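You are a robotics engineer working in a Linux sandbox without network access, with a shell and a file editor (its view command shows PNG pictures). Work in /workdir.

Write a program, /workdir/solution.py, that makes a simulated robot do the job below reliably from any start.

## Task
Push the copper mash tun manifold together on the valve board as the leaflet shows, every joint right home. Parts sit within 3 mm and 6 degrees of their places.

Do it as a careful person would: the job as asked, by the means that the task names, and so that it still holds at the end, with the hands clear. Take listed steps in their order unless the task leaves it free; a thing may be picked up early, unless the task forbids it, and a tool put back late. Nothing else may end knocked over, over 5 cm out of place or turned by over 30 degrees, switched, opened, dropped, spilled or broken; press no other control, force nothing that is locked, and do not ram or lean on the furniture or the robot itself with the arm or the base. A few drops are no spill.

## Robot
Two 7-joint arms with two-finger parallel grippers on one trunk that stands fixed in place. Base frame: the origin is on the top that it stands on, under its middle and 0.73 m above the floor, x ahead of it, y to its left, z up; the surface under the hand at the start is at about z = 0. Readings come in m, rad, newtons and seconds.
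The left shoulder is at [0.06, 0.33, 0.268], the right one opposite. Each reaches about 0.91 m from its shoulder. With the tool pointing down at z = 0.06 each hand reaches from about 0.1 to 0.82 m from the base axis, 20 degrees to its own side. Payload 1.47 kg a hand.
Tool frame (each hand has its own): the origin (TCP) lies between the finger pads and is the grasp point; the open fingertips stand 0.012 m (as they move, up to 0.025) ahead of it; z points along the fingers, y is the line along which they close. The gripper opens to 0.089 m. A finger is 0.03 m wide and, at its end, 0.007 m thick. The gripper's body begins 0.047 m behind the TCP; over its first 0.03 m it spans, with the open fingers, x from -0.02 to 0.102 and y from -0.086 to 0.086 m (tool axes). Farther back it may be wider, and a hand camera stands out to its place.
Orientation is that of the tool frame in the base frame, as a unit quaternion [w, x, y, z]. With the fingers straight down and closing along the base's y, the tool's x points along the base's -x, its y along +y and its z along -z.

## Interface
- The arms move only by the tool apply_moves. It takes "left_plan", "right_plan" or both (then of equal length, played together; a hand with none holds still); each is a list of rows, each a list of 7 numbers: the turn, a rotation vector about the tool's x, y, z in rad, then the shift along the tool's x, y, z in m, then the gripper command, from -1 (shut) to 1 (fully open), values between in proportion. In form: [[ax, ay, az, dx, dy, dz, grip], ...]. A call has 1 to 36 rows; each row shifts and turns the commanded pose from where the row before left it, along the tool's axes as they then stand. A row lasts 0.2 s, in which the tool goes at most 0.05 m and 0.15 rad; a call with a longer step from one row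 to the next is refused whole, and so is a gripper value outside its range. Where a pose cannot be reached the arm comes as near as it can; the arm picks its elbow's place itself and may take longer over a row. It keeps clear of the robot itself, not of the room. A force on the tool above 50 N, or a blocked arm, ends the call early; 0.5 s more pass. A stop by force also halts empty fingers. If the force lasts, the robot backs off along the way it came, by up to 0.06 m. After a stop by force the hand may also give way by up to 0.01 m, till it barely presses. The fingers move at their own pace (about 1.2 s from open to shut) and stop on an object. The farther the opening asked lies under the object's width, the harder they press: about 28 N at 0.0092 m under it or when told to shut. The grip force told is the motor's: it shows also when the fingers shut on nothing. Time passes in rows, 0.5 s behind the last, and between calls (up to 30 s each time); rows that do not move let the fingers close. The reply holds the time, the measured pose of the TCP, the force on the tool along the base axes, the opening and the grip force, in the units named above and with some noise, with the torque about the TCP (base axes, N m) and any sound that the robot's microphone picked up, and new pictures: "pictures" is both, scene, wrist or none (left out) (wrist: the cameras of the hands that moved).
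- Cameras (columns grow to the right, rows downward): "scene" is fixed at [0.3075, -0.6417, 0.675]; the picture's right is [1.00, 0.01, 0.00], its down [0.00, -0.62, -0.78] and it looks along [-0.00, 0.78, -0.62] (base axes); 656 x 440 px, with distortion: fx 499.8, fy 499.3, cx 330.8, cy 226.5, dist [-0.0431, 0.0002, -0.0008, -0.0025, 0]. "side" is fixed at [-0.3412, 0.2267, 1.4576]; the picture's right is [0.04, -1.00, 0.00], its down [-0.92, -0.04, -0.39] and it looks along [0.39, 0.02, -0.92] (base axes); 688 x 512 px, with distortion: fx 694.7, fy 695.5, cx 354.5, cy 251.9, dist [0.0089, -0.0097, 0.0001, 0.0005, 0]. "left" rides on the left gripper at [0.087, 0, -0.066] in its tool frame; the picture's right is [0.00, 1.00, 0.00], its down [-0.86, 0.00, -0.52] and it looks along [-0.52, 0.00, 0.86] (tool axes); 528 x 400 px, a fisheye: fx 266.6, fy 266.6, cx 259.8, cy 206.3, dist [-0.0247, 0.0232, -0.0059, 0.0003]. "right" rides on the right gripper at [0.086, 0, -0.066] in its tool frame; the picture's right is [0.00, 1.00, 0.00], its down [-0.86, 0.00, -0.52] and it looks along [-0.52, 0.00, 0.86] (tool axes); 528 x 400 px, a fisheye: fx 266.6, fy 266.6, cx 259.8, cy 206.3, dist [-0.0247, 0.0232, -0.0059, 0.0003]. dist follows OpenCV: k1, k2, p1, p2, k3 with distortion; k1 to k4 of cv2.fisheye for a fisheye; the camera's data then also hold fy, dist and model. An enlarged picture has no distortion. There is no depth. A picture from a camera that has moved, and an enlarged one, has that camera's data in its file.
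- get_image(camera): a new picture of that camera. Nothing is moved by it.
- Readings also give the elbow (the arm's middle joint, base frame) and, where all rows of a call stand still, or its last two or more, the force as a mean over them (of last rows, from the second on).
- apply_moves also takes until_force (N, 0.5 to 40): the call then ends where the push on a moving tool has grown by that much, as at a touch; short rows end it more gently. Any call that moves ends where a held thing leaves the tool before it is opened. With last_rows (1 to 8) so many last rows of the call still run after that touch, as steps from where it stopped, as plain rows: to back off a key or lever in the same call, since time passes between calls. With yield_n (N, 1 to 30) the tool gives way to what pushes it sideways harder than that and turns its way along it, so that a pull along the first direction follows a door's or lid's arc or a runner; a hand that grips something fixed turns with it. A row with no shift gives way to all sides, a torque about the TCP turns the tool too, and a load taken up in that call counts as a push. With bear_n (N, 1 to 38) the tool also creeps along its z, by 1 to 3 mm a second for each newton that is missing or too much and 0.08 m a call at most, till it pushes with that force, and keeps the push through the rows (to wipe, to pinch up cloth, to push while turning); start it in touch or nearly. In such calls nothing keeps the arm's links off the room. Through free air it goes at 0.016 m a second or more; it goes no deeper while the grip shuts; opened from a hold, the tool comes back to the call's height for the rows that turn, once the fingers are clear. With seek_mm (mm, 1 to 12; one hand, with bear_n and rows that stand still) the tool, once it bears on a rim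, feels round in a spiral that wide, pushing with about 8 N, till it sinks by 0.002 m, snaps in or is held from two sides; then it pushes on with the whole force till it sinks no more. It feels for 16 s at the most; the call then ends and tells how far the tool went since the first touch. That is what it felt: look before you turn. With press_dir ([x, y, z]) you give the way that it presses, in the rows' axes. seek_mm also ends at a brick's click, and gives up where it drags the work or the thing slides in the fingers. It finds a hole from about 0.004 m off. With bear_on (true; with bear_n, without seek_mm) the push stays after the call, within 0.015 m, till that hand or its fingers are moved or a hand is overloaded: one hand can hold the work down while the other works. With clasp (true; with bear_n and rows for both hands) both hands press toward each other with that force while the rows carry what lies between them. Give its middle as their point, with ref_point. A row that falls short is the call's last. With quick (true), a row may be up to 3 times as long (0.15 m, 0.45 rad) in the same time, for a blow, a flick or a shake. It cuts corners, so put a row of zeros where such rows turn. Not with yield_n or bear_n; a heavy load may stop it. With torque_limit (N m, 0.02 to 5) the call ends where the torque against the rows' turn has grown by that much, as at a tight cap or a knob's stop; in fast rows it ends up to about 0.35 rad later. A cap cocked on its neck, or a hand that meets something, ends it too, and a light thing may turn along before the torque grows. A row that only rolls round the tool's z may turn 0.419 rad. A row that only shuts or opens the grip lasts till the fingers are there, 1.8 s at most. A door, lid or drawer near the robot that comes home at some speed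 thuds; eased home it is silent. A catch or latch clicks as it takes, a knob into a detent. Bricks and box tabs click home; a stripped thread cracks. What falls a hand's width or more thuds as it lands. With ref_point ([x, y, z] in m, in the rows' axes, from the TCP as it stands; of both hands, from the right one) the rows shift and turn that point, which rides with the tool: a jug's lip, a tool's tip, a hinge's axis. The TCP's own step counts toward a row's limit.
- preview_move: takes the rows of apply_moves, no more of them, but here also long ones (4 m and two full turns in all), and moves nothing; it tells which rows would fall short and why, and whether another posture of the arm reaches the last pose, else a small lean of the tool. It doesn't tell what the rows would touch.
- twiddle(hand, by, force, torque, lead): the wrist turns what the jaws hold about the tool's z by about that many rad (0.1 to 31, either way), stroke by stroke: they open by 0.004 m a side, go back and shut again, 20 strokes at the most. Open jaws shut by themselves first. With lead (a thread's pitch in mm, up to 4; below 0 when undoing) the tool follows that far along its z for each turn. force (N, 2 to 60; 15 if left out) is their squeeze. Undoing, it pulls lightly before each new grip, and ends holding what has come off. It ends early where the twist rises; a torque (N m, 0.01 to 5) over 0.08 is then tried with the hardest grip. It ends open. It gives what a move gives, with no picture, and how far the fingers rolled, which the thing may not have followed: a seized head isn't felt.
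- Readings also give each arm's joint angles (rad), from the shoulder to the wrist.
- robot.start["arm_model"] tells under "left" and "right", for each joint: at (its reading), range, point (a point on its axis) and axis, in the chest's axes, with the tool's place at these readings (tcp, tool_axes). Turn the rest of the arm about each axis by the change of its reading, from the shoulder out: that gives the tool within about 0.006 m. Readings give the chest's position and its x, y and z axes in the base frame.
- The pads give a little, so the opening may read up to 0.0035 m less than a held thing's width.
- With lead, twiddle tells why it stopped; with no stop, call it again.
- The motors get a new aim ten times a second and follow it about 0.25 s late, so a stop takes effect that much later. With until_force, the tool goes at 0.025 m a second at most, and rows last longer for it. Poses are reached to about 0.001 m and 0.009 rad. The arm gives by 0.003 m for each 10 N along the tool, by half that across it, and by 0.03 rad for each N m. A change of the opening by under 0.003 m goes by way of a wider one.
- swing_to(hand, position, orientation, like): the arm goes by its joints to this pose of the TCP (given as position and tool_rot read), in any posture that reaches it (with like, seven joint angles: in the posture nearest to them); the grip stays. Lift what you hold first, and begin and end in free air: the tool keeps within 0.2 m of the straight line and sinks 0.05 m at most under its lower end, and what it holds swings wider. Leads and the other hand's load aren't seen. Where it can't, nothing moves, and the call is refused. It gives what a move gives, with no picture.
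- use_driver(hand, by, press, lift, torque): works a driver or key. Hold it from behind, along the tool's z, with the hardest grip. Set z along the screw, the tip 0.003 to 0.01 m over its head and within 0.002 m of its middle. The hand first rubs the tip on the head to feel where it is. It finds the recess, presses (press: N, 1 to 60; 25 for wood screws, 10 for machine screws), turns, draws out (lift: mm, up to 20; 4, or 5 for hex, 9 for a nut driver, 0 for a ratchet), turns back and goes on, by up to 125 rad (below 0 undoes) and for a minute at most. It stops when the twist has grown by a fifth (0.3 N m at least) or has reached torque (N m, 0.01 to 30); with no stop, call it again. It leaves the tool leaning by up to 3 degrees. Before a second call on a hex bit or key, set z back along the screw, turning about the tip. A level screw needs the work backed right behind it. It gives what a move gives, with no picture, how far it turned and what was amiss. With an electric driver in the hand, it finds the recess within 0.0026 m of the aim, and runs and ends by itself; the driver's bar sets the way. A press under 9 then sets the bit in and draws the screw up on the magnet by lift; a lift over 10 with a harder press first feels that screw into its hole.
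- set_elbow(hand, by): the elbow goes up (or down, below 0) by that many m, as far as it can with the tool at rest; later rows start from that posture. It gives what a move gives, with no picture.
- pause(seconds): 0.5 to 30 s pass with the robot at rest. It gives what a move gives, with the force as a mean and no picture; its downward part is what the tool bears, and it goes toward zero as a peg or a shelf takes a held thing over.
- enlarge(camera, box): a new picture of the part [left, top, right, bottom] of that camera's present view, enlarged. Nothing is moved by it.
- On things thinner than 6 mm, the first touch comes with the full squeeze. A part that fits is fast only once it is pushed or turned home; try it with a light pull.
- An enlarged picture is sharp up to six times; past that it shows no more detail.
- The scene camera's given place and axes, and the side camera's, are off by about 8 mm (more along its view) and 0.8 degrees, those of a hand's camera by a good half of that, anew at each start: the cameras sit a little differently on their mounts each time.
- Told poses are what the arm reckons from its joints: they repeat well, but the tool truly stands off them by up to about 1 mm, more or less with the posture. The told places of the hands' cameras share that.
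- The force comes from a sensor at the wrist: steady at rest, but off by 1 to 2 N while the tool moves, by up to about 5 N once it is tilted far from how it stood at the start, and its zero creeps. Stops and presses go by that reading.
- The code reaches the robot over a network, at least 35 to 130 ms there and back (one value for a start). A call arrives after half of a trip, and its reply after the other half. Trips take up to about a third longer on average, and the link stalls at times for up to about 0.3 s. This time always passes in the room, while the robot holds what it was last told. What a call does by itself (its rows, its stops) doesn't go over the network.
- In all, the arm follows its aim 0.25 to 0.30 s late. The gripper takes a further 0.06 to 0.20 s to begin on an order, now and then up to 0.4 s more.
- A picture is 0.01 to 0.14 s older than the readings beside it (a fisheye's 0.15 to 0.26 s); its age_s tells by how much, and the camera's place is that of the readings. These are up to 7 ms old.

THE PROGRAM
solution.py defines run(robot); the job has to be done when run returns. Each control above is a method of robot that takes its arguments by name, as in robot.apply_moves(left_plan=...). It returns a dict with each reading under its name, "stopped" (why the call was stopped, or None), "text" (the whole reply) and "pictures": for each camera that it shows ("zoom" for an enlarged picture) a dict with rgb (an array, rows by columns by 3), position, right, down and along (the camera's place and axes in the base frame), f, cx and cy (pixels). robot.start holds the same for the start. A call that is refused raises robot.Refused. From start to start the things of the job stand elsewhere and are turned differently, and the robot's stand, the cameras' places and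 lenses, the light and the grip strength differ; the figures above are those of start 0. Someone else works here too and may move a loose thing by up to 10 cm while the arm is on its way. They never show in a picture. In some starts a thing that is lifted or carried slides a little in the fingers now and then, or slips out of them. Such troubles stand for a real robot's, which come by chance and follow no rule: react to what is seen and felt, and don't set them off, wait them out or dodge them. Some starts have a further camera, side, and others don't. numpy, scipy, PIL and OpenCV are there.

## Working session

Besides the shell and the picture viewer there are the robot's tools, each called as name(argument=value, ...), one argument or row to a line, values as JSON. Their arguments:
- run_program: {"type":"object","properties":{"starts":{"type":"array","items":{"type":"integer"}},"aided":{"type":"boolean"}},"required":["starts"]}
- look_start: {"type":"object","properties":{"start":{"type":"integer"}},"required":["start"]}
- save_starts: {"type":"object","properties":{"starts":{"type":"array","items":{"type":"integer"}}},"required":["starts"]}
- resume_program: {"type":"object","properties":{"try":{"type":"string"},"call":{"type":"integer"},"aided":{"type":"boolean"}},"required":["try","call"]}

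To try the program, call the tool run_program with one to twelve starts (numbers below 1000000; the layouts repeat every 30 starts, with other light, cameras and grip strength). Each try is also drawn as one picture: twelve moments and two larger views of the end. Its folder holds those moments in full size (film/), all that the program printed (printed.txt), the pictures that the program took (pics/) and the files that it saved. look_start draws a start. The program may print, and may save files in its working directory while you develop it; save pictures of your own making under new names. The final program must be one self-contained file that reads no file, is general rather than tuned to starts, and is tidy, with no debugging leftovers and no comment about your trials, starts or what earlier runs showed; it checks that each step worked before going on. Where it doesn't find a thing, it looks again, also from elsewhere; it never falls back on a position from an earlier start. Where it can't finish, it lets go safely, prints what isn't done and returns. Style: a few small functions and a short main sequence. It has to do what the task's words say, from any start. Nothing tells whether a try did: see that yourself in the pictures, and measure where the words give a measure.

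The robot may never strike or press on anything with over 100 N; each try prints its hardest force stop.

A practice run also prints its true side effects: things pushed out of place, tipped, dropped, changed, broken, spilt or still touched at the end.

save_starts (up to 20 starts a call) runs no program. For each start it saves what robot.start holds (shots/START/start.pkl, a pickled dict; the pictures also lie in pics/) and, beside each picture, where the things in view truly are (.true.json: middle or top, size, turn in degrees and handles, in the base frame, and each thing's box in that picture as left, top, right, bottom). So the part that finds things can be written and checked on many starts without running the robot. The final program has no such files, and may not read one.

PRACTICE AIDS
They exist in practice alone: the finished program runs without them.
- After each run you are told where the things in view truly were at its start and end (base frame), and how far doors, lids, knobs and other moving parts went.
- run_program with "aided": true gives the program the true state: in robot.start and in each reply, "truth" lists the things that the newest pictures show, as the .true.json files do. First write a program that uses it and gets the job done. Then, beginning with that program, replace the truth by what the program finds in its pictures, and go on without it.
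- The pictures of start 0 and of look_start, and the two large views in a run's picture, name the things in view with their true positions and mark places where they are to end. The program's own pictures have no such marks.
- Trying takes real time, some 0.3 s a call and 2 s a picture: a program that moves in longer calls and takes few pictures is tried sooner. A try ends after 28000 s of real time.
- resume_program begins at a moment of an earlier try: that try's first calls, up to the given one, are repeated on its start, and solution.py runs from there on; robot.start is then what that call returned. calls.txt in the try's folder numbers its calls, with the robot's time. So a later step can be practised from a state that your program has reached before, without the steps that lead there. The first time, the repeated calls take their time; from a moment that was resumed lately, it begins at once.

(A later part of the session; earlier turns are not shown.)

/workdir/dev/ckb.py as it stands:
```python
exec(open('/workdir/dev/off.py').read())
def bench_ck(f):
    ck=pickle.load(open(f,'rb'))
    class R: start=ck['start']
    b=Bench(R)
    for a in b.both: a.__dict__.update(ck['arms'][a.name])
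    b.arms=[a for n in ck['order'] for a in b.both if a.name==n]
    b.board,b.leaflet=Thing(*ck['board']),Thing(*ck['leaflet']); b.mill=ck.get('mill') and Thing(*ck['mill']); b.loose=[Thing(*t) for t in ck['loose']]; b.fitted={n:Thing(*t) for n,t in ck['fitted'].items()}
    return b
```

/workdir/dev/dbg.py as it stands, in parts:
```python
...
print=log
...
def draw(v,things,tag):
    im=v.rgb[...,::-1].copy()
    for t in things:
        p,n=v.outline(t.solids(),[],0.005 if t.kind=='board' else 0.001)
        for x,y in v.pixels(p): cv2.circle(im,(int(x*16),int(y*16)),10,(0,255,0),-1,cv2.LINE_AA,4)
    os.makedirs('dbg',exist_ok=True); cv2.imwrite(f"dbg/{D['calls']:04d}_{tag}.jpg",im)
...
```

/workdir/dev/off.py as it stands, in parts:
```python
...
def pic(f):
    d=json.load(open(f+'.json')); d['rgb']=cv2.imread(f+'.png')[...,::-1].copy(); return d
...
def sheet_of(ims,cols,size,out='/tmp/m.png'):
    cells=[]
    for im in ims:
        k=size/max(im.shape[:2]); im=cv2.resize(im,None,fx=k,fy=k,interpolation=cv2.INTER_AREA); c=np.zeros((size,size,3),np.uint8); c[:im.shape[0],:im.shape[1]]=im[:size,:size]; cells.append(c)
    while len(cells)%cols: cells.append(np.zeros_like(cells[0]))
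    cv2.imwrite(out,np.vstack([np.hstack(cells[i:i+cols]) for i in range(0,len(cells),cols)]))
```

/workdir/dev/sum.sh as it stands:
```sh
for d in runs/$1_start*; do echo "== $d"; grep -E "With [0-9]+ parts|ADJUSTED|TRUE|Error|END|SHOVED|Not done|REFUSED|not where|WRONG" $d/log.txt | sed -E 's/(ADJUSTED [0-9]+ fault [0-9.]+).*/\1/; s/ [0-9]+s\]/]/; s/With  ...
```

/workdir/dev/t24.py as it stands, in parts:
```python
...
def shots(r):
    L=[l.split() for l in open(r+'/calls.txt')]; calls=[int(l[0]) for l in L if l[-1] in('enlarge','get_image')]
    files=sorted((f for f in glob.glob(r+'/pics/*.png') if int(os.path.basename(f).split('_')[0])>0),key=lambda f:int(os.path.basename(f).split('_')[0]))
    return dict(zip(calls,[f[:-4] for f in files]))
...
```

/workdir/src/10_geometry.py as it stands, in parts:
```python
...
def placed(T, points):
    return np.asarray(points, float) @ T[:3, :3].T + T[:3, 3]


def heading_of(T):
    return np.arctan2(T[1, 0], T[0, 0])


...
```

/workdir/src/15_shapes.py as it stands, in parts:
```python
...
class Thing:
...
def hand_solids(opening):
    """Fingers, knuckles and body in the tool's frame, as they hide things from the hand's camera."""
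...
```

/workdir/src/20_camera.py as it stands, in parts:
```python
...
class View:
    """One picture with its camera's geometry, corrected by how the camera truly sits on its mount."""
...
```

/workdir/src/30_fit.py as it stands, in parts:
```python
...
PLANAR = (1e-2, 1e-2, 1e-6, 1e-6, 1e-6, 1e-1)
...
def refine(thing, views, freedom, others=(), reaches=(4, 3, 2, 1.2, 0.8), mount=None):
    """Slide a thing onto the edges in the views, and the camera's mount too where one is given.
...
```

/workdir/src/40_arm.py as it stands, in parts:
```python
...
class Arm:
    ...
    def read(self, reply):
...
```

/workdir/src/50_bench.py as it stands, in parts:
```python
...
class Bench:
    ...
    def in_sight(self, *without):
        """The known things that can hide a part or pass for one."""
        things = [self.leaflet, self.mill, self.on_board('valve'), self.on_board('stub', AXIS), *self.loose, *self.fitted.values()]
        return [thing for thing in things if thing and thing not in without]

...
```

```bash
cd /workdir && for s in 1 2 4 5 6 7 10 16; do echo "== $s"; grep -E "JOINED 14|ADJUSTED|FINISHED|TRUE" runs/033_start$s/log.txt | sed -E 's/ [0-9]+s\]/]/' | cut -c1-330; done
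```

```text
== 1
[952] ADJUSTED 6 fault 0.9 0:[-0.3 -0.5]T[0.1 -0.4] 2:[0.4 -1.4]T[1.1 -1. ] 4:[1. -1.4]T[1. -1.6] 6:[0.8 0.4]T[0.2 0.8] 7:[0.8 -1.3]T[0.4 -1.2] 8:[0.1 -1.6]T[-0.6 -1.8] 9:[-0.5 -2.1]T[0.4 -1.4] 10:[2.7 -1.9]T[2.5 1. ]
[1274] ADJUSTED 4 fault 1.7 0:[1. -1.2]T[-0.1 -0.5] 2:[0.8 -0.7]T[0.9 -1. ] 4:[1.7 -0.3]T[1.9 -0.6] 6:[0.5 0.4]T[-0.1 0.2] 10:[2.6 0.7]T[2.5 1.1] 11:[0.6 -1.3]T[-0.1 -0.7] 12:[1.3 -0.6]T[0.9 -0.3] 13:[1.4 -1.4]T[0.9 -0.8]
[1374] JOINED 14 right -1 1.86 0:[1. -1.2]T[-0. -0.5] 2:[0.8 -0.7]T[1. -1.] 4:[1.7 -0.3]T[1. -0.6] 6:[0.2 -0.3]T[-0.1 0.1] 11:[0.6 -1.3]T[-0.2 -0.7] 12:[1.3 -0.6]T[0.8 -0.3] 13:[1.4 -1.4]T[0.8 -0.9] 14:[0.5 0.4]T[0.8 0.5]
[1493] ADJUSTED 6 fault 2.3 0:[-0. -0.9]T[-0. -0.4] 2:[0.6 -0.7]T[1. -1.] 4:[0.8 0.1]T[1. 0.4] 6:[1.9 -1.2]T[-0.1 0.1] 11:[-0.4 -1.1]T[-0.2 -0.7] 12:[0.5 -0.4]T[0.8 -0.3] 13:[0.7 -1.1]T[0.8 -0.9] 14:[0.7 0.7]T[0.8 0.5]
[1531] ADJUSTED 13 fault 0.5 0:[-0. -0.9]T[-0.1 -0.5] 2:[0.6 -0.7]T[0.9 -1. ] 4:[0.7 0.2]T[0.9 0.4] 6:[1.9 -1.2]T[-0.1 0.2] 11:[0.3 -1.3]T[-0.1 -0.7] 12:[0.3 -0.8]T[0.9 -0.3] 13:[0.5 0.2]T[0.9 0.2] 14:[0.7 0.7]T[0.9 0.6]
[1559] ADJUSTED 14 fault 0.9 0:[-0. -0.9]T[-0. -0.4] 2:[0.6 -0.7]T[1. -1.] 4:[1.2 -0.3]T[2. -0.7] 6:[2.2 -0.2]T[2.4 -0.4] 11:[0.3 -1.3]T[-0.2 -0.7] 12:[0.3 -0.8]T[0.8 -0.3] 13:[0.5 0.2]T[0.8 0.1] 14:[0.6 0.6]T[0.8 0.5]
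[1599] ADJUSTED 6 fault 2.1 0:[-0.1 -0.8]T[-0.1 -0.5] 2:[0.6 -0.9]T[0.9 -1. ] 4:[1.5 -0.9]T[0.9 -0.6] 6:[2.1 -0.2]T[1.2 -0.2] 11:[0.3 -1.3]T[-0.1 -0.7] 12:[0.3 -0.8]T[0.9 -0.3] 13:[0.5 0.2]T[0.9 0.1] 14:[0.6 0.6]T[0.9 0.6]
[1655] ADJUSTED 6 fault 2.0 0:[0.4 -1. ]T[-0.1 -0.5] 2:[0.4 -0.6]T[0.9 -1. ] 4:[0.9 1. ]T[0.9 0.4] 6:[1.9 -0.4]T[1.3 -0.3] 11:[0.6 -1.5]T[-0.1 -0.7] 12:[0.9 -0.8]T[0.9 -0.3] 13:[1.2 0.1]T[0.9 0.2] 14:[0.7 0.4]T[0.9 0.6]
[1711] ADJUSTED 6 fault 1.3 0:[0.1 -0.6]T[0. -0.4] 2:[0.6 -0.6]T[1. -1.1] 4:[1.1 0.1]T[1. 0.3] 6:[1.3 0.3]T[0.3 0.6] 11:[-0.5 -1.3]T[-0.2 -0.7] 12:[0.5 -0.7]T[0.8 -0.3] 13:[0.3 0.3]T[0.8 0. ] 14:[0.8 0.6]T[0.8 0.4]
[1759] FINISHED 0:[1.1 -0.9]T[0.2 -0.3] 2:[1.7 -0.9]T[1.2 -1.1] 4:[1. 0.2]T[1.2 0.1] 6:[0.3 0.2]T[0.4 0.3] 11:[0.6 -1.5]T[-0.4 -0.6] 12:[1.1 -0.8]T[0.6 -0.3] 13:[0.7 0. ]T[0.6 -0.1] 14:[0.5 -0.1]T[0.6 0.1]
[1760] TRUE errors [0.5 1.  1.7 1.8 1.2 0.9 0.7 1.5 1.4 1.1 1.2 0.7 0.7 0.6 0.6] worst 1.8
== 2
[1168] JOINED 14 left 1 0.65 0:[-0.1 -1.3]T[-0.2 -1.7] 2:[-0.5 -2.8]T[-0.4 -2.9] 4:[-1. -1.8]T[-0.3 -1.1] 6:[-0.8 -2.7]T[-0.1 -2.4] 11:[0. -0.5]T[-0.7 -1. ] 12:[-0.6 -1.7]T[-0.7 -1.2] 13:[0.1 -1. ]T[0.3 -1.4] 14:[-0.5 -3.1]T[0.2 -2.5]
[1198] ADJUSTED 2 fault 0.9 0:[0.2 -0.9]T[0.7 -0.8] 2:[-0.7 0.2]T[-0.4 0.1] 4:[-1. -1.8]T[-0.5 -1. ] 6:[-0.8 -2.7]T[-0.2 -2.2] 11:[0. -0.5]T[-0.6 -1.1] 12:[-0.6 -1.7]T[-0.6 -1.1] 13:[0.1 -1. ]T[0.4 -1.2] 14:[-0.5 -3.1]T[0.3 -2.3]
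[1226] ADJUSTED 4 fault 0.7 0:[0.2 -0.9]T[0.8 -0.8] 2:[-0.3 0.1]T[-0.3 0.1] 4:[-0.6 0.3]T[-0.3 0.9] 6:[-0.8 -2.7]T[-1.1 -2.4] 11:[0. -0.5]T[-0.7 -1. ] 12:[-0.6 -1.7]T[-0.7 -1.2] 13:[0.1 -1. ]T[0.3 -1.4] 14:[-0.5 -3.1]T[0.2 -2.5]
[1252] ADJUSTED 6 fault 0.5 0:[0.2 -0.9]T[0.7 -0.8] 2:[-0.3 0.1]T[-0.4 0.1] 4:[-0.6 0.6]T[-0.4 1. ] 6:[-0.2 0.4]T[-0.2 0.8] 11:[0. -0.5]T[-0.6 -1.1] 12:[-0.6 -1.7]T[-0.6 -1.1] 13:[0.1 -1. ]T[0.4 -1.2] 14:[-0.5 -3.1]T[-0.7 -1.3]
[1359] ADJUSTED 12 fault 1.1 0:[-0.2 -1.1]T[0.8 -0.8] 2:[-0.4 0.1]T[-0.4 0.1] 4:[-0.6 0.2]T[-0.3 0.9] 6:[0.6 -0.1]T[-0.1 0.6] 11:[-1.4 -0.4]T[-0.7 -1. ] 12:[0.5 0.9]T[0.3 0.8] 13:[-0.4 -0.9]T[0.3 -1.3] 14:[-0.6 -0.9]T[-0.7 -1.4]
[1399] FINISHED 0:[0.2 -0.9]T[0.8 -0.8] 2:[-0.6 0.1]T[-0.4 0.1] 4:[-0.8 0.3]T[-0.4 1. ] 6:[-0.3 0.1]T[-0.1 0.7] 11:[-1.3 -0.6]T[-0.7 -1. ] 12:[0.5 0.8]T[0.3 0.8] 13:[0.1 -1. ]T[0.3 -1.3] 14:[-0.8 -1.4]T[-0.7 -1.4]
[1400] TRUE errors [1.2 0.9 0.6 1.2 1.1 1.3 0.8 1.2 1.2 1.1 1.1 1.2 0.9 1.3 1.6] worst 1.6
== 4
[1048] ADJUSTED 10 fault 1.0 0:[0.1 -0.7] 2:[0. -0.9]T[0.5 -0.1] 4:[-0.7 -1.2]T[0.4 -1.1] 6:[-0.2 -0.9]T[-0.4 -0.1] 8:[-0.1 -0. ]T[0.4 0.1] 9:[-0.8 -0.1]T[0.4 0.1] 10:[-0.2 -1. ]T[-0.6 -0.9] 11:[-0.8 -1.2]T[-0.6 -0.4]
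[1283] ADJUSTED 4 fault 1.1 0:[0.1 -0.8] 2:[-0.4 -1.5]T[0.4 -1.1] 4:[-0.5 -1. ]T[0.2 0.1] 6:[-0.7 0.6]T[-0.8 -0.4] 10:[-1. -0.4]T[-0.6 -0.5] 11:[-1.4 -1.6]T[-1.4 -1.5] 12:[-0.5 -0.8]T[-0.4 -0.4] 13:[-0.6 -0.5]T[-0.4 -0.2]
[1366] JOINED 14 left 1 0.62 0:[0.1 -0.8] 2:[-0.4 -1.5]T[0.3 -1.1] 4:[-0.5 -1. ]T[0.1 0.2] 6:[-1.2 -2.5]T[-0.7 -1.5] 11:[-1.4 -1.6]T[-1.3 -1.6] 12:[-0.5 -0.8]T[-0.3 -0.3] 13:[-0.6 -0.5]T[-0.3 -0. ] 14:[-0.3 -0.5]T[-0.3 0.2]
[1402] ADJUSTED 4 fault 0.7 0:[0.1 -1.3] 2:[0.1 -1.2]T[0.2 -0.1] 4:[-0.2 -0.7]T[0.2 0.1] 6:[-1.2 -2.5]T[-0.4 -1.9] 11:[-1.4 -1.6]T[-1.4 -1.5] 12:[-0.5 -0.8]T[-0.4 -0.4] 13:[-0.6 -0.5]T[-0.4 -0.2] 14:[-0.3 -0.5]T[-0.4 -0. ]
[1428] ADJUSTED 6 fault 0.7 0:[0.1 -1.3] 2:[0.1 -1.2]T[0.3 -0.1] 4:[-0.6 -0.7]T[0.3 0. ] 6:[-0.5 -0.5]T[-0.5 0.1] 11:[-1.4 -1.6]T[-1.5 -1.5] 12:[-0.5 -0.8]T[-0.5 -0.4] 13:[-0.6 -0.5]T[-0.5 -0.2] 14:[-0.3 -0.5]T[-0.5 -0.1]
[1452] ADJUSTED 11 fault 2.6 0:[-0.1 -0.6] 2:[0.1 -1.2]T[0.3 -0.1] 4:[-0.6 -0.7]T[0.3 0. ] 6:[-0.5 -0.5]T[-0.5 0.1] 11:[-1.9 -1.8]T[-1.5 -1.5] 12:[-0.5 -0.8]T[-0.5 -0.4] 13:[-0.6 -0.5]T[-0.5 -0.2] 14:[-0.3 -0.5]T[-0.5 -0.1]
[1508] ADJUSTED 11 fault 1.6 0:[-0. -0.4] 2:[-0.7 -1.2]T[-0.5 0.1] 4:[-0.6 -0.5]T[-0.5 0.9] 6:[-0.2 -0.6]T[-1.2 1.7] 11:[-1.2 -1. ]T[0.3 0. ] 12:[-0.4 -0.8]T[0.3 -0.2] 13:[-0.7 -0.6]T[0.3 0.6] 14:[-0.2 -0.5]T[0.3 1.5]
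[1538] ADJUSTED 13 fault 0.8 0:[-0. -0.4] 2:[-0.7 -1.2]T[0.5 -0.2] 4:[-0. -0.9]T[0.5 -0.2] 6:[-0.2 -0.6]T[-0.3 -0.3] 11:[-1.2 -1. ]T[-0.7 0.6] 12:[-0.4 -1.5]T[-0.7 -0.4] 13:[-0. -0.1]T[1.3 2.5] 14:[-0.2 -0.5]T[-0.7 -0.5]
[1564] ADJUSTED 14 fault 0.8 0:[-0. -0.4] 2:[-0.7 -1.2]T[1.4 -0.4] 4:[-0. -0.9]T[1.4 -1.3] 6:[0.2 -0.9]T[0.6 -2.2] 11:[-1.2 -1. ]T[-1.6 1.2] 12:[-0.4 -1.5]T[-1.6 -0.7] 13:[-0. -0.1]T[0.4 1.5] 14:[0.4 -0.1]T[-0.6 1.5]
[1588] ADJUSTED 0 fault 0.5 0:[0.2 -0.5] 2:[-0.7 -1.2]T[0.3 -1.1] 4:[-0. -0.9]T[0.3 -1. ] 6:[0.2 -0.9]T[0.7 -1.1] 11:[-1.2 -1. ]T[-0.5 0.5] 12:[-0.4 -1.5]T[-0.5 -1.4] 13:[-0. -0.1]T[1.5 1.7] 14:[0.4 -0.1]T[0.5 2.8]
[1632] ADJUSTED 12 fault 1.8 0:[0.9 1.8] 2:[-0.4 1.8]T[2.3 -0.4] 4:[0.1 -1. ]T[1.3 -2.2] 6:[0.1 -0.8]T[1.8 -3.3] 11:[-0.9 -1. ]T[-1.5 1.2] 12:[-0.9 -1.6]T[-1.5 -1.6] 13:[-0. -0.1]T[0.5 0.5] 14:[0.4 -0.1]T[-0.5 0.6]
[1660] ADJUSTED 13 fault 3.0 0:[0.9 1.8] 2:[0.1 -0.3]T[1.2 -0.1] 4:[-0.7 -0.5]T[0.2 0. ] 6:[0.1 -0.8]T[0.5 -0.8] 11:[-0.9 -1. ]T[-0.4 0.5] 12:[-0.9 -1.6]T[-0.4 -1.4] 13:[0.3 2.4]T[1.6 1.8] 14:[0.4 -0.1]T[0.6 2.9]
[1689] ADJUSTED 0 fault 0.7 0:[0.4 -0.5] 2:[0.1 -0.3]T[1.2 -0.1] 4:[-0.7 -0.5]T[0.2 0.1] 6:[0.1 -0.8]T[0.5 -0.8] 11:[-0.9 -1. ]T[-0.4 0.5] 12:[-0.9 -1.6]T[-0.4 -1.4] 13:[0.3 2.4]T[1.6 1.8] 14:[0.1 -0.2]T[0.6 3. ]
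[1749] FINISHED 0:[-0.2 -0.6] 2:[-0.4 -0.3]T[1.2 -0.1] 4:[-0.7 -0.4]T[0.2 0.1] 6:[0.5 -1. ]T[0.4 -0.7] 11:[-1.1 -1.1]T[-0.4 0.5] 12:[-0.6 -1.3]T[-0.4 -1.3] 13:[-0.1 -0.1]T[1.6 1.8] 14:[1. 0.]T[0.6 3. ]
[1750] TRUE errors [17.3  1.   1.3  0.7  0.5  0.7  0.9  1.1  1.1  1.3  1.8  0.6  1.4  2.5  3.1] worst 17.3
== 5
[1208] JOINED 14 left 1 0.63 0:[0.1 -0.4]T[0.7 0. ] 2:[0.2 -1.7]T[0.7 -1.2] 4:[-0. -0.2]T[0.5 -0.5] 6:[0.3 -0.5]T[0.9 -0.7] 11:[1.2 0.4]T[1.1 0.8] 12:[0.5 -1.1]T[0.1 -1.5] 13:[0.2 -0.1]T[0.1 -0.7] 14:[-0.2 -0.6]T[0.1 -1. ]
[1239] ADJUSTED 2 fault 1.0 0:[0.2 -0.3]T[0.5 0. ] 2:[0.7 0.6]T[0.6 0.8] 4:[-0. -0.2]T[0.5 -0.4] 6:[0.3 -0.5]T[0.9 -0.6] 11:[1.2 0.4]T[1.2 0.8] 12:[0.5 -1.1]T[0.2 -1.5] 13:[0.2 -0.1]T[0.2 -0.7] 14:[-0.2 -0.6]T[0.2 -0.9]
[1295] FINISHED 0:[0.1 -0.3]T[0.4 -0. ] 2:[0.9 0.5]T[0.6 0.8] 4:[0.4 -0.4]T[0.4 -0.3] 6:[0.3 -0.6]T[0.8 -0.5] 11:[1.2 0.4]T[1.2 0.7] 12:[0.8 -1.2]T[0.2 -1.4] 13:[0.1 -0.4]T[0.2 -0.6] 14:[-0.1 -0.5]T[0.2 -0.8]
[1296] TRUE errors [0.6 0.9 1.1 0.8 0.7 0.7 1.  1.1 1.1 1.1 1.1 1.4 1.5 0.6 0.8] worst 1.5
== 6
[1326] JOINED 14 right 1 1.22 0:[0.4 -0.4]T[-0.2 -0.7] 2:[0.3 -0.3]T[0.5 -0.1] 4:[0.4 -0.4]T[0.3 -2.7] 6:[ 0.3 -10.2]T[-0.4 -9.2] 11:[0.2 -0.9]T[-0.2 -0.8] 12:[0. -0.6]T[0.7 -0.2] 13:[0.5 -1.5]T[0.7 -1.7] 14:[0.6 -3.3]T[0.7 -3.2]
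[1360] ADJUSTED 4 fault 0.8 0:[0.3 -0.5]T[-0.2 -0.7] 2:[-0.1 -0.4]T[0.5 -0.2] 4:[0.2 0.8]T[0.7 1.3] 6:[ 0.3 -10.2]T[0.5 -3.4] 11:[0.2 -0.9]T[-0.3 -0.7] 12:[0. -0.6]T[0.6 -0.2] 13:[0.5 -1.5]T[0.6 -0.8] 14:[0.6 -3.3]T[0.6 -2.4]
[1386] ADJUSTED 6 fault 0.3 0:[0.3 -0.5]T[-0.1 -0.6] 2:[-0.1 -0.4]T[0.6 -0.2] 4:[0.1 0.6]T[0.8 1.2] 6:[0. 0.3]T[-0.4 1.2] 11:[0.2 -0.9]T[-0.3 -0.7] 12:[0. -0.6]T[0.6 -0.3] 13:[0.5 -1.5]T[0.5 -0.9] 14:[0.6 -3.3]T[0.4 -0.5]
[1434] FINISHED 0:[0.3 -0.3]T[-0.3 -0.7] 2:[-0.1 -0.5]T[0.5 -0.1] 4:[-0.1 0.7]T[0.6 1.4] 6:[-0.2 0.4]T[-0.5 1.4] 11:[-0.6 -0.9]T[-0.2 -0.8] 12:[0.2 -0.7]T[0.7 -0.2] 13:[0.3 -1.1]T[0.6 -0.7] 14:[-0.2 -1.1]T[0.5 -0.2]
[1435] TRUE errors [0.8 1.1 0.6 1.2 1.6 1.5 1.6 1.7 1.6 1.5 1.6 0.8 0.7 1.  0.6] worst 1.7
== 7
[1298] JOINED 14 left 1 0.63 0:[-0.8 -0.6]T[-0.1 -0.7] 2:[0.2 -0.5]T[0.1 -0.3] 4:[0.5 -0.4]T[-0.1 0. ] 6:[0.9 -0.3]T[1.2 0.6] 11:[-1.  0.2]T[0.7 0.1] 12:[-0.1 0.6]T[0.7 0.4] 13:[0.6 0.1]T[0.7 0.8] 14:[0.3 -0.4]T[0.7 0.2]
[1330] FINISHED 0:[-0.2 -0.4]T[0. -0.6] 2:[0.2 -0.2]T[0.2 -0.4] 4:[0.4 -0.3]T[0. -0.1] 6:[1. -0.2]T[1.3 0.3] 11:[-0.1 0.1]T[0.6 0.1] 12:[-0.  0.4]T[0.6 0.4] 13:[0.5 0.1]T[0.6 0.7] 14:[0.2 -0.7]T[0.6 -0.1]
[1331] TRUE errors [0.7 0.9 0.6 0.9 0.4 0.9 1.4 1.1 1.  1.8 1.7 0.6 0.7 0.9 0.6] worst 1.8
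== 10
[1271] JOINED 14 left 1 0.63 0:[0.5 -0.9]T[0.8 -1. ] 2:[-0.3 -1.4]T[0.8 -1.2] 4:[-1.3 -2.5]T[-0.3 -2.5] 6:[-1.4 -1.9]T[-0.1 -2.7] 11:[-1.8 -0. ]T[-1.9 -0.2] 12:[1.2 0.5]T[0.1 0.5] 13:[-0.5 -2.3]T[0.2 -2.7] 14:[0.3 -1.1]T[0.2 -1.9]
[1305] ADJUSTED 4 fault 0.5 0:[0.5 -0.7]T[0.7 -1.1] 2:[-0.1 -0.9]T[0.4 -1.2] 4:[-0.3 0.4]T[0.7 0.7] 6:[-1.4 -1.9]T[-0.2 -2.4] 11:[-1.8 -0. ]T[-1.7 -0.3] 12:[1.2 0.5]T[0.3 0.6] 13:[-0.5 -2.3]T[-0.7 -1.6] 14:[0.3 -1.1]T[0.3 -1.7]
[1331] ADJUSTED 6 fault 0.5 0:[0.5 -0.7]T[0.8 -1. ] 2:[-0.1 -0.9]T[0.5 -1.2] 4:[-0.4 0.6]T[0.8 0.6] 6:[-0.5 0. ]T[-0.3 -0.4] 11:[-1.8 -0. ]T[-1.8 -0.3] 12:[1.2 0.5]T[0.2 0.5] 13:[-0.5 -2.3]T[-0.8 -1.6] 14:[0.3 -1.1]T[0.2 -1.8]
[1359] ADJUSTED 11 fault 1.4 0:[-0.1 -1.4]T[0.5 -1.2] 2:[-0.1 -0.9]T[0.2 -1.1] 4:[-0.4 0.6]T[0.5 0.9] 6:[-0.5 0. ]T[-0.5 0. ] 11:[0.2 -0. ]T[0.4 -0.4] 12:[1.2 0.5]T[0.4 0.6] 13:[-0.5 -2.3]T[-0.6 -1.4] 14:[0.3 -1.1]T[0.4 -1.4]
[1391] ADJUSTED 13 fault 0.3 0:[-0.1 -1.4]T[1.1 -0.8] 2:[-0.1 -0.9]T[0.8 -1.3] 4:[-0.3 -0. ]T[1.1 -0.8] 6:[-0.5 0. ]T[0. -1.2] 11:[0.2 -0. ]T[-0.1 -0. ] 12:[0. 0.3]T[-0.1 0.5] 13:[-0.2 -0.2]T[-1.1 -0.1] 14:[0.3 -1.1]T[-0.1 -2.6]
[1419] ADJUSTED 14 fault 0.5 0:[-0.1 -1.4]T[0.9 -0.9] 2:[-0.1 -0.9]T[0.6 -1.2] 4:[-0.3 -0. ]T[0.9 -0.6] 6:[-0.5 0.1]T[-0.1 -0.8] 11:[0.2 -0. ]T[0. -0.1] 12:[0. 0.3]T[0. 0.5] 13:[-0.2 -0.2]T[-1.  0.1] 14:[-0.3 0.4]T[0. -0.2]
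[1466] ADJUSTED 12 fault 0.3 0:[0.1 -1.4]T[0.6 -1. ] 2:[-0. 0.]T[0.6 -0.2] 4:[-0.2 -0.1]T[0.6 -0.4] 6:[0.3 -0.8]T[-0.3 -0.5] 11:[0.1 -0.1]T[0.2 -0.2] 12:[0.1 0.3]T[0.2 0.5] 13:[-0.2 -0.2]T[-0.8 0.3] 14:[-0.3 0.4]T[0.2 0.1]
[1506] FINISHED 0:[0.1 -0.6]T[0.6 -1. ] 2:[0.1 -0.1]T[0.6 -0.2] 4:[-0.6 0.3]T[0.6 -0.4] 6:[-0.3 -0.5]T[-0.3 -0.4] 11:[-0.1 -0. ]T[0.2 -0.3] 12:[0. 0.1]T[0.2 0.6] 13:[-0.8 0.6]T[-0.8 0.4] 14:[-0.3 0.8]T[0.2 0.2]
[1507] TRUE errors [1.2 1.3 0.7 0.8 0.8 0.7 0.7 1.1 1.4 1.1 1.1 0.3 0.6 0.9 0.3] worst 1.4
== 16
[870] ADJUSTED 4 fault 0.3 0:[-0.6 -0.7]T[0. -0.9] 2:[-0.2 -1. ]T[0.7 -0.5] 4:[0.3 -0. ]T[1.5 -0.1] 6:[1.4 0.1] 7:[-1.9 0.1]T[-1.1 0.4] 8:[0.2 -1.6]T[1.8 -1. ] 9:[-0.6 -1.9]T[0.6 0.3]
[1223] JOINED 14 left 1 0.88 0:[-0.1 -1.1]T[0.1 -0.9] 2:[-0.1 -1. ]T[0.8 -1.5] 4:[0.2 0.1]T[1.6 -0.1] 6:[-1. -2.5] 11:[-0.5 -0.9]T[0.6 -0.8] 12:[0.2 -1.8]T[1.5 -1.4] 13:[-0. -0.8]T[1.3 -1.1] 14:[0.9 -0.5]T[2.2 -0.7]
[1263] ADJUSTED 6 fault 0.4 0:[-0.1 -1.1]T[0.1 -0.9] 2:[0.3 -1. ]T[0.8 -1.5] 4:[0.3 -0.1]T[1.6 -0.1] 6:[-0.1 0.4] 11:[-0.5 -0.9]T[0.6 -0.8] 12:[0.2 -1.8]T[1.5 -1.4] 13:[-0. -0.8]T[1.3 -1.1] 14:[0.9 -0.5]T[2.2 -0.7]
[1293] ADJUSTED 12 fault 1.8 0:[-0.1 -0.9]T[1.1 -0.8] 2:[-0.6 0.2]T[0.7 0.5] 4:[0.3 -0.1]T[0.6 -0.3] 6:[-0.1 0.4] 11:[-0.5 -0.9]T[0.5 -0.8] 12:[0.4 -1.7]T[1.4 -1.4] 13:[-0. -0.8]T[1.3 -1.2] 14:[0.9 -0.5]T[2.1 -0.9]
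[1349] ADJUSTED 12 fault 1.3 0:[-0.1 -0.8]T[1. -0.9] 2:[-0.3 -0.3]T[0.6 0.5] 4:[-0.3 0. ]T[0.5 -0.1] 6:[-0.1 0.6] 11:[-0.5 -0.8]T[0.7 -0.8] 12:[-1.1 -0.5]T[0.5 -0.5] 13:[0.1 -0.7]T[1.4 -1.1] 14:[0.9 -0.6]T[2.2 -0.6]
[1389] FINISHED 0:[-0. -1.2]T[1. -0.9] 2:[-0.7 -0.3]T[0.6 0.5] 4:[-0.1 -0.5]T[0.5 -0.1] 6:[1. -0.3] 11:[-1. -0.7]T[0.6 -0.8] 12:[-1. -0.4]T[0.5 -0.5] 13:[0. -0.8]T[1.4 -1.1] 14:[1.2 -0.3]T[2.2 -0.7]
[1390] TRUE errors [ 1.4  1.2  0.9  0.9  0.7  0.9 18.1  1.1  1.3  1.2  1.9  1.1  0.7  1.7  2.3] worst 18.1
```

```bash
cd /workdir && awk -F'[][ ]' '$2>=1500 && $2<=1750' runs/033_start4/log.txt | grep -v "creep miss\|posture" | cut -c1-140
```

```text
[1504 1958s]   confirmed True tee 162/184 0.4s | copper tee err [-0.8  0.  -0.4] dyaw -179.9 ttilt 180
[1504 1958s]   measured 0 [-0.  -0.4] fault 0.4 left
[1508 1961s]   confirmed True stop end 91/104 0.3s | stop end err [-0.7 -0.9  0. ] dyaw -0.3 ttilt 0
[1508 1961s]   measured 11 [-1.2 -1. ] fault 1.6 left
[1508 1961s] ADJUSTED 11 fault 1.6 0:[-0. -0.4] 2:[-0.7 -1.2]T[-0.5 0.1] 4:[-0.6 -0.5]T[-0.5 0.9] 6:[-0.2 -0.6]T[-1.2 1.7] 11:[-1.2 -1. ]T[0
[1512 1964s]   confirmed True stop end 85/104 0.3s | stop end err [-0.4  0.5  0. ] dyaw 0.6 ttilt 0
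[1512 1964s]   measured 12 [-0.4 -1.5] fault 1.6 left
[1516 1967s]   confirmed True stop end 88/104 0.3s | stop end err [-0.9  0.4  0. ] dyaw 0.9 ttilt 0
[1516 1967s]   measured 13 [-1.1 -2.8] fault 3.0 left
[1523 1972s]   confirmed True stop end 96/102 0.0s | stop end err [-0.   0.7  0. ] dyaw 0.7 ttilt 0
[1534 1985s]   confirmed True tee 153/181 0.4s | copper tee err [ 0.  -0.  -0.4] dyaw 0.1 ttilt 0
[1534 1985s]   measured 4 [-0.  -0.9] fault 0.9 left
[1538 1989s]   confirmed True stop end 87/104 0.2s | stop end err [-0.3 -0.7  0. ] dyaw -0.3 ttilt 0
[1538 1989s]   measured 13 [-0.  -0.1] fault 0.8 left
[1538 1989s] ADJUSTED 13 fault 0.8 0:[-0. -0.4] 2:[-0.7 -1.2]T[0.5 -0.2] 4:[-0. -0.9]T[0.5 -0.2] 6:[-0.2 -0.6]T[-0.3 -0.3] 11:[-1.2 -1. ]T[-
[1542 1992s]   confirmed True stop end 87/104 0.2s | stop end err [-0.5  0.5  0. ] dyaw -0.8 ttilt 0
[1542 1992s]   measured 14 [-0.8 -3.3] fault 3.4 left
[1549 1997s]   confirmed True stop end 96/102 0.0s | stop end err [0.1 0.7 0. ] dyaw -0.1 ttilt 0
[1560 2010s]   confirmed True elbow 133/152 0.4s | copper elbow err [-0.4  0.7 -0.4] dyaw 0.4 ttilt 0
[1560 2010s]   measured 6 [ 0.2 -0.9] fault 0.9 left
[1564 2014s]   confirmed True stop end 96/104 0.2s | stop end err [0.6 0.4 0. ] dyaw 0.5 ttilt 0
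[1564 2014s]   measured 14 [ 0.4 -0.1] fault 0.8 left
[1564 2014s] ADJUSTED 14 fault 0.8 0:[-0. -0.4] 2:[-0.7 -1.2]T[1.4 -0.4] 4:[-0. -0.9]T[1.4 -1.3] 6:[0.2 -0.9]T[0.6 -2.2] 11:[-1.2 -1. ]T[-1.
[1568 2022s]   confirmed True tee 160/178 0.4s | copper tee err [-0.8 -0.2 -0.4] dyaw 180.0 ttilt 180
[1568 2022s]   measured 0 [ 1.9 -0.3] fault 2.0 left
[1575 2033s]   confirmed True tee 163/178 0.0s | copper tee err [-0.6  0.3 -0.4] dyaw 180.0 ttilt 180
[1588 2047s]   confirmed True tee 151/184 0.4s | copper tee err [-0.1  0.5 -0.4] dyaw 179.9 ttilt 180
[1588 2047s]   measured 0 [ 0.2 -0.5] fault 0.5 left
[1588 2047s] ADJUSTED 0 fault 0.5 0:[0.2 -0.5] 2:[-0.7 -1.2]T[0.3 -1.1] 4:[-0. -0.9]T[0.3 -1. ] 6:[0.2 -0.9]T[0.7 -1.1] 11:[-1.2 -1. ]T[-0.5
[1592 2050s]   confirmed True tee 157/182 0.5s | copper tee err [ 0.   0.4 -0.4] dyaw -0.0 ttilt 0
[1592 2050s]   measured 2 [-0.5 -1.4] fault 1.5 left
[1596 2053s]   confirmed True tee 159/185 0.5s | copper tee err [-0.1  0.4 -0.4] dyaw 0.1 ttilt 0
[1596 2053s]   measured 4 [ 0.1 -1. ] fault 1.0 left
[1600 2056s]   confirmed True elbow 139/154 0.3s | copper elbow err [-0.4 -0.5 -0.4] dyaw -0.9 ttilt 0
[1600 2056s]   measured 6 [ 0.1 -0.8] fault 0.8 left
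[1604 2061s]   confirmed True stop end 90/103 0.2s | stop end err [ 0.1 -0.5  0. ] dyaw 0.2 ttilt 0
[1604 2061s]   measured 11 [-0.9 -1. ] fault 1.3 left
[1608 2063s]   confirmed True stop end 85/103 0.2s | stop end err [-0.5  0.  -0. ] dyaw -1.5 ttilt 0
[1608 2063s]   measured 12 [-0.9 -1.6] fault 1.8 left
[1615 2070s]   confirmed True tee 181/196 0.0s | copper tee err [-0.5 -0.3 -0.4] dyaw -0.1 ttilt 0
[1628 2083s]   confirmed True tee 159/188 0.4s | copper tee err [-0.2 -0.  -0.4] dyaw -179.8 ttilt 180
[1628 2083s]   measured 0 [0.9 1.8] fault 2.0 left
[1632 2087s]   confirmed True tee 159/187 0.5s | copper tee err [-0.4 -0.5 -0.4] dyaw 0.2 ttilt 0
[1632 2087s]   measured 2 [-0.4  1.8] fault 1.8 left
[1632 2087s] ADJUSTED 12 fault 1.8 0:[0.9 1.8] 2:[-0.4 1.8]T[2.3 -0.4] 4:[0.1 -1. ]T[1.3 -2.2] 6:[0.1 -0.8]T[1.8 -3.3] 11:[-0.9 -1. ]T[-1.5 
[1636 2090s]   confirmed True stop end 96/102 0.3s | stop end err [-0.2 -0.7  0. ] dyaw -0.9 ttilt 0
[1636 2090s]   measured 13 [0.3 2.4] fault 3.4 left
[1643 2100s]   confirmed True tee 147/178 0.0s | copper tee err [-1.3  0.3 -0.4] dyaw 0.6 ttilt 0
[1656 2113s]   confirmed True tee 156/182 0.5s | copper tee err [-0.3  0.  -0.4] dyaw -0.1 ttilt 0
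[1656 2113s]   measured 2 [ 0.1 -0.3] fault 0.9 left
[1660 2117s]   confirmed True tee 159/182 0.5s | copper tee err [ 0.3 -0.3 -0.4] dyaw -0.1 ttilt 0
[1660 2117s]   measured 4 [-0.7 -0.5] fault 0.9 left
[1660 2117s] ADJUSTED 13 fault 3.0 0:[0.9 1.8] 2:[0.1 -0.3]T[1.2 -0.1] 4:[-0.7 -0.5]T[0.2 0. ] 6:[0.1 -0.8]T[0.5 -0.8] 11:[-0.9 -1. ]T[-0.4 
[1664 2120s]   confirmed True stop end 97/103 0.2s | stop end err [0.4 0.4 0. ] dyaw 0.4 ttilt 0
[1664 2120s]   measured 14 [ 0.1 -0.2] fault 0.7 left
[1668 2129s]   confirmed True tee 157/179 0.4s | copper tee err [-0.2  0.1 -0.4] dyaw 179.9 ttilt 180
[1668 2129s]   measured 0 [ 1.9 -0.3] fault 1.9 left
[1676 2141s]   confirmed True tee 167/196 0.0s | copper tee err [-0.8  0.4 -0.4] dyaw 179.9 ttilt 180
[1689 2154s]   confirmed True tee 143/180 0.5s | copper tee err [-0.1 -0.3 -0.4] dyaw -180.0 ttilt 180
[1689 2154s]   measured 0 [ 0.4 -0.5] fault 0.7 left
[1689 2154s] ADJUSTED 0 fault 0.7 0:[0.4 -0.5] 2:[0.1 -0.3]T[1.2 -0.1] 4:[-0.7 -0.5]T[0.2 0.1] 6:[0.1 -0.8]T[0.5 -0.8] 11:[-0.9 -1. ]T[-0.4 
[1693 2157s]   confirmed True tee 154/180 0.5s | copper tee err [-0.1 -0.  -0.4] dyaw -0.2 ttilt 0
[1693 2157s]   measured 2 [ 0.3 -0.3] fault 0.5 left
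[1697 2160s]   confirmed True tee 159/182 0.5s | copper tee err [ 0.4 -0.3 -0.4] dyaw -0.1 ttilt 0
[1697 2160s]   measured 4 [-0.5 -0.5] fault 0.9 left
[1701 2163s]   confirmed True elbow 136/152 0.3s | copper elbow err [-0.2 -0.4 -0.4] dyaw -0.1 ttilt 0
[1701 2163s]   measured 6 [-0.  -0.9] fault 0.9 left
[1705 2166s]   confirmed True stop end 90/103 0.2s | stop end err [ 0.1 -0.3 -0. ] dyaw 0.3 ttilt 0
[1705 2166s]   measured 11 [-1.2 -0.9] fault 1.5 left
[1709 2169s]   confirmed True stop end 85/102 0.2s | stop end err [-0.7 -0.  -0. ] dyaw -0.1 ttilt 0
[1709 2169s]   measured 12 [-0.9 -1.5] fault 1.8 left
[1713 2172s]   confirmed True stop end 89/104 0.2s | stop end err [-0.5 -0.5 -0. ] dyaw 1.1 ttilt 0
[1713 2172s]   measured 13 [-0.2  0. ] fault 0.5 left
[1717 2174s]   confirmed True stop end 86/104 0.2s | stop end err [ 0.6  0.4 -0. ] dyaw 0.9 ttilt 0
[1717 2174s]   measured 14 [-0.1 -0.5] fault 0.5 left
[1721 2178s]   confirmed True tee 170/192 0.4s | copper tee err [-0.1 -0.2 -0.4] dyaw -179.9 ttilt 180
[1721 2178s]   measured 0 [-0.2 -0.6] fault 0.6 left
[1725 2181s]   confirmed True tee 171/192 0.4s | copper tee err [-0.1 -0.3 -0.4] dyaw -0.1 ttilt 0
[1725 2181s]   measured 2 [-0.4 -0.3] fault 0.5 left
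[1729 2184s]   confirmed True tee 167/191 0.5s | copper tee err [ 0.5 -0.5 -0.4] dyaw -0.1 ttilt 0
[1729 2184s]   measured 4 [-0.7 -0.4] fault 0.8 left
[1733 2187s]   confirmed True elbow 130/152 0.3s | copper elbow err [-0.1  0.  -0.4] dyaw 0.8 ttilt 0
[1733 2187s]   measured 6 [ 0.5 -1. ] fault 1.2 left
[1737 2190s]   confirmed True stop end 92/104 0.2s | stop end err [ 0.3 -0.5 -0. ] dyaw 0.1 ttilt 0
[1737 2190s]   measured 11 [-1.1 -1.1] fault 1.6 left
[1741 2193s]   confirmed True stop end 87/104 0.2s | stop end err [-0.8 -0.  -0. ] dyaw 1.2 ttilt 0
[1741 2193s]   measured 12 [-0.6 -1.3] fault 1.4 left
[1745 2196s]   confirmed True stop end 88/103 0.2s | stop end err [-0.5 -0.7 -0. ] dyaw 0.1 ttilt 0
[1745 2196s]   measured 13 [-0.1 -0.1] fault 0.3 left
[1749 2198s]   confirmed True stop end 80/96 0.2s | stop end err [ 0.3 -0.  -0. ] dyaw 0.0 ttilt 0
[1749 2198s]   measured 14 [1. 0.] fault 1.1 left
[1749 2198s] FINISHED 0:[-0.2 -0.6] 2:[-0.4 -0.3]T[1.2 -0.1] 4:[-0.7 -0.4]T[0.2 0.1] 6:[0.5 -1. ]T[0.4 -0.7] 11:[-1.1 -1.1]T[-0.4 0.5] 12:[-
[1750 2198s] TRUE errors [17.3  1.   1.3  0.7  0.5  0.7  0.9  1.1  1.1  1.3  1.8  0.6  1.4  2.5  3.1] worst 17.3
[1750 2198s] The manifold is together, with every part measured at its place.
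```

```bash
cd /workdir && ls runs/033_start4 runs/033_start4/pics | head -30; cat > dev/t35.py <<'E'
exec(open('/workdir/dev/t24.py').read().split("if __name__")[0])
exec(open('/workdir/dev/ckb.py').read().split('\n',1)[1])
r=sys.argv[1]; lo,hi=int(sys.argv[2]),int(sys.argv[3]); S=shots(r); cks=sorted(int(f.split('/')[-1][:-4]) for f in glob.glob(r+'/ck/*.pkl'))
ref=None; ims=[]
for c in sorted(S):
    if not lo<=c<=hi or 'zoom' in S[c] or 'scene' in S[c]: continue
    b=bench_ck(f'{r}/ck/{max(k for k in cks if k<c)}.pkl'); arm=b.both['right' in S[c]]
    p=pic(S[c]); v=View(p,arm.mount); now=v.told@inv(arm.lens); v=View(p,arm.mount,[placed(now,s) for s in hand_solids(0.04)])
    if ref is None: ref=b.board.T
    B=Thing('board',ref); g,n=refine(B,[v],PLANAR,b.in_sight(),(8,6,4,3,2,1.5,1.2))[0]
    d=inv(ref)@B.T; print(c,'eye',placed(inv(ref),v.eye).round(3),'hd',round(np.degrees(heading_of(inv(ref)@now))),f'{g:.2f}/{n:.2f}','origin',(d[:2,3]*1e3).round(1),'far corner',((placed(d,(-0.225,0.159,0))-(-0.225,0.159,0))[:2]*1e3).round(1),'yaw',np.degrees(heading_of(d)).round(2))
    if str(c) in sys.argv[4:]: ims.append(draw(v,[B],2))
if ims: sheet_of(ims,2,800)
E
python3 dev/t35.py runs/033_start4 1490 1750
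```

```text
runs/033_start4:
calls.txt
ck
dbg
film
film.png
log.txt
pics
printed.txt
solution.py

runs/033_start4/pics:
000_left.json
000_left.png
000_right.json
000_right.png
000_scene.json
000_scene.png
000_side.json
000_side.png
005_left.json
005_left.png
010_right.json
010_right.png
015_left.json
015_left.png
018_left.json
018_left.png
022_left.json
022_left.png
1503 eye [-0.012  0.087  0.199] hd 90 0.42/0.43 origin [-0.1 -0. ] far corner [0.2 0.3] yaw -0.07
1507 eye [-0.044  0.234  0.198] hd 120 0.42/0.48 origin [1.  2.2] far corner [-0.5  0. ] yaw 0.54
1511 eye [-0.12   0.237  0.199] hd 120 0.46/0.53 origin [1.4 2.2] far corner [0.  0.2] yaw 0.51
1515 eye [-0.194  0.236  0.199] hd 120 0.53/0.58 origin [0.2 3. ] far corner [0.6 3.6] yaw -0.15
1519 eye [-0.152  0.244  0.199] hd 91 0.38/0.45 origin [-1.3  1.6] far corner [0.5 4.1] yaw -0.64
1533 eye [-0.165  0.089  0.199] hd 90 0.47/0.48 origin [-0.1 -0.3] far corner [-0.  -0.2] yaw -0.02
1537 eye [-0.194  0.235  0.198] hd 120 0.53/0.58 origin [0.2 2.9] far corner [0.4 3.2] yaw -0.08
1541 eye [-0.268  0.238  0.199] hd 120 0.45/0.51 origin [-1.4  1. ] far corner [0.5 3.6] yaw -0.65
1545 eye [-0.226  0.243  0.199] hd 89 0.49/0.56 origin [-1.3  0.8] far corner [0.7 3.6] yaw -0.71
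1559 eye [-0.24   0.09   0.199] hd 90 0.45/0.46 origin [-0.3 -0. ] far corner [-0.1  0.2] yaw -0.07
1563 eye [-0.183  0.236  0.199] hd 60 0.39/0.45 origin [-2.   0.2] far corner [0.2 3.3] yaw -0.78
1567 eye [0.059 0.044 0.198] hd 30 0.35/0.36 origin [-0.2 -0.1] far corner [0.1 0.4] yaw -0.12
1571 eye [-0.001  0.116  0.199] hd 90 0.36/0.36 origin [0.2 0.3] far corner [0.2 0.3] yaw -0.0
1587 eye [-0.014  0.086  0.199] hd 90 0.42/0.43 origin [0.2 0.2] far corner [0.2 0.3] yaw -0.01
1591 eye [-0.088  0.085  0.199] hd 90 0.38/0.39 origin [0.7 0.2] far corner [0.7 0.2] yaw -0.01
1595 eye [-0.162  0.085  0.199] hd 90 0.43/0.45 origin [0.2 0.2] far corner [0.1 0. ] yaw 0.04
1599 eye [-0.237  0.085  0.199] hd 90 0.45/0.46 origin [-0.4  0.2] far corner [-0.4  0.3] yaw -0.01
1603 eye [-0.045  0.235  0.2  ] hd 120 0.43/0.49 origin [1.1 2.3] far corner [-0.5  0.1] yaw 0.56
1607 eye [-0.119  0.235  0.2  ] hd 120 0.46/0.54 origin [1.4 2.4] far corner [0.1 0.5] yaw 0.49
1611 eye [-0.073 -0.054  0.199] hd -90 0.59/0.60 origin [0.3 0.6] far corner [-0.2 -0.2] yaw 0.18
1627 eye [-0.011 -0.084  0.199] hd -90 0.50/0.60 origin [-1.1 -1.9] far corner [0.4 0.2] yaw -0.53
1631 eye [-0.086 -0.085  0.199] hd -90 0.45/0.47 origin [0.5 0.4] far corner [0.3 0.1] yaw 0.09
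1635 eye [-0.145  0.076  0.199] hd -90 0.60/0.60 origin [0.5 0.9] far corner [0.1 0.3] yaw 0.14
1639 eye [-0.151  0.116  0.199] hd 90 0.32/0.33 origin [0.3 0.6] far corner [0.2 0.5] yaw 0.05
1655 eye [-0.089  0.088  0.199] hd 90 0.38/0.39 origin [0.8 0.4] far corner [0.8 0.4] yaw 0.01
1659 eye [-0.162  0.086  0.198] hd 90 0.44/0.46 origin [0.3 0.2] far corner [0.2 0.1] yaw 0.03
1663 eye [-0.182  0.237  0.198] hd 60 0.39/0.45 origin [-1.6  0.7] far corner [0.4 3.6] yaw -0.73
1667 eye [0.06  0.047 0.198] hd 30 0.36/0.37 origin [-0.3  0.2] far corner [-0.2  0.4] yaw -0.04
1672 eye [-0.001  0.017  0.232] hd 90 0.73/0.73 origin [0.6 1.4] far corner [0.3 0.8] yaw 0.14
1688 eye [-0.014  0.086  0.199] hd 90 0.42/0.42 origin [0.2 0.3] far corner [0.1 0.2] yaw 0.05
1692 eye [-0.088  0.086  0.199] hd 90 0.38/0.39 origin [0.5 0.2] far corner [0.4 0.1] yaw 0.03
1696 eye [-0.164  0.085  0.199] hd 90 0.45/0.46 origin [0.  0.1] far corner [0.1 0.1] yaw -0.01
1700 eye [-0.239  0.085  0.199] hd 90 0.45/0.46 origin [-0.3  0.3] far corner [-0.3  0.2] yaw 0.03
1704 eye [-0.044  0.236  0.199] hd 120 0.43/0.49 origin [1.7 2.4] far corner [-0. -0.] yaw 0.63
1708 eye [-0.119  0.236  0.199] hd 120 0.46/0.53 origin [1.5 2.4] far corner [0.  0.3] yaw 0.54
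1712 eye [-0.193  0.239  0.198] hd 120 0.53/0.58 origin [0.2 2.8] far corner [0.7 3.5] yaw -0.18
1716 eye [-0.268  0.239  0.199] hd 120 0.44/0.51 origin [-1.   1.4] far corner [0.6 3.7] yaw -0.58
1720 eye [-0.057  0.075  0.199] hd 120 0.58/0.58 origin [0.8 0.4] far corner [ 0.5 -0.1] yaw 0.11
1724 eye [-0.129  0.073  0.199] hd 120 0.66/0.66 origin [1.  0.3] far corner [0.8 0. ] yaw 0.07
1728 eye [-0.205  0.073  0.199] hd 120 0.61/0.61 origin [0.1 0.2] far corner [-0.2 -0.3] yaw 0.11
1732 eye [-0.28   0.072  0.199] hd 120 0.59/0.61 origin [-0.2  0.4] far corner [-0.5  0.1] yaw 0.08
1736 eye [-0.045  0.235  0.199] hd 120 0.42/0.49 origin [1.4 2.3] far corner [-0.3 -0.1] yaw 0.6
1740 eye [-0.119  0.236  0.199] hd 120 0.46/0.53 origin [1.1 2.3] far corner [-0.3  0.3] yaw 0.51
1744 eye [-0.193  0.237  0.199] hd 120 0.53/0.58 origin [0.  2.8] far corner [0.5 3.4] yaw -0.16
1748 eye [-0.268  0.238  0.199] hd 120 0.45/0.51 origin [-0.8  3.6] far corner [-0.9  3.4] yaw 0.05
```

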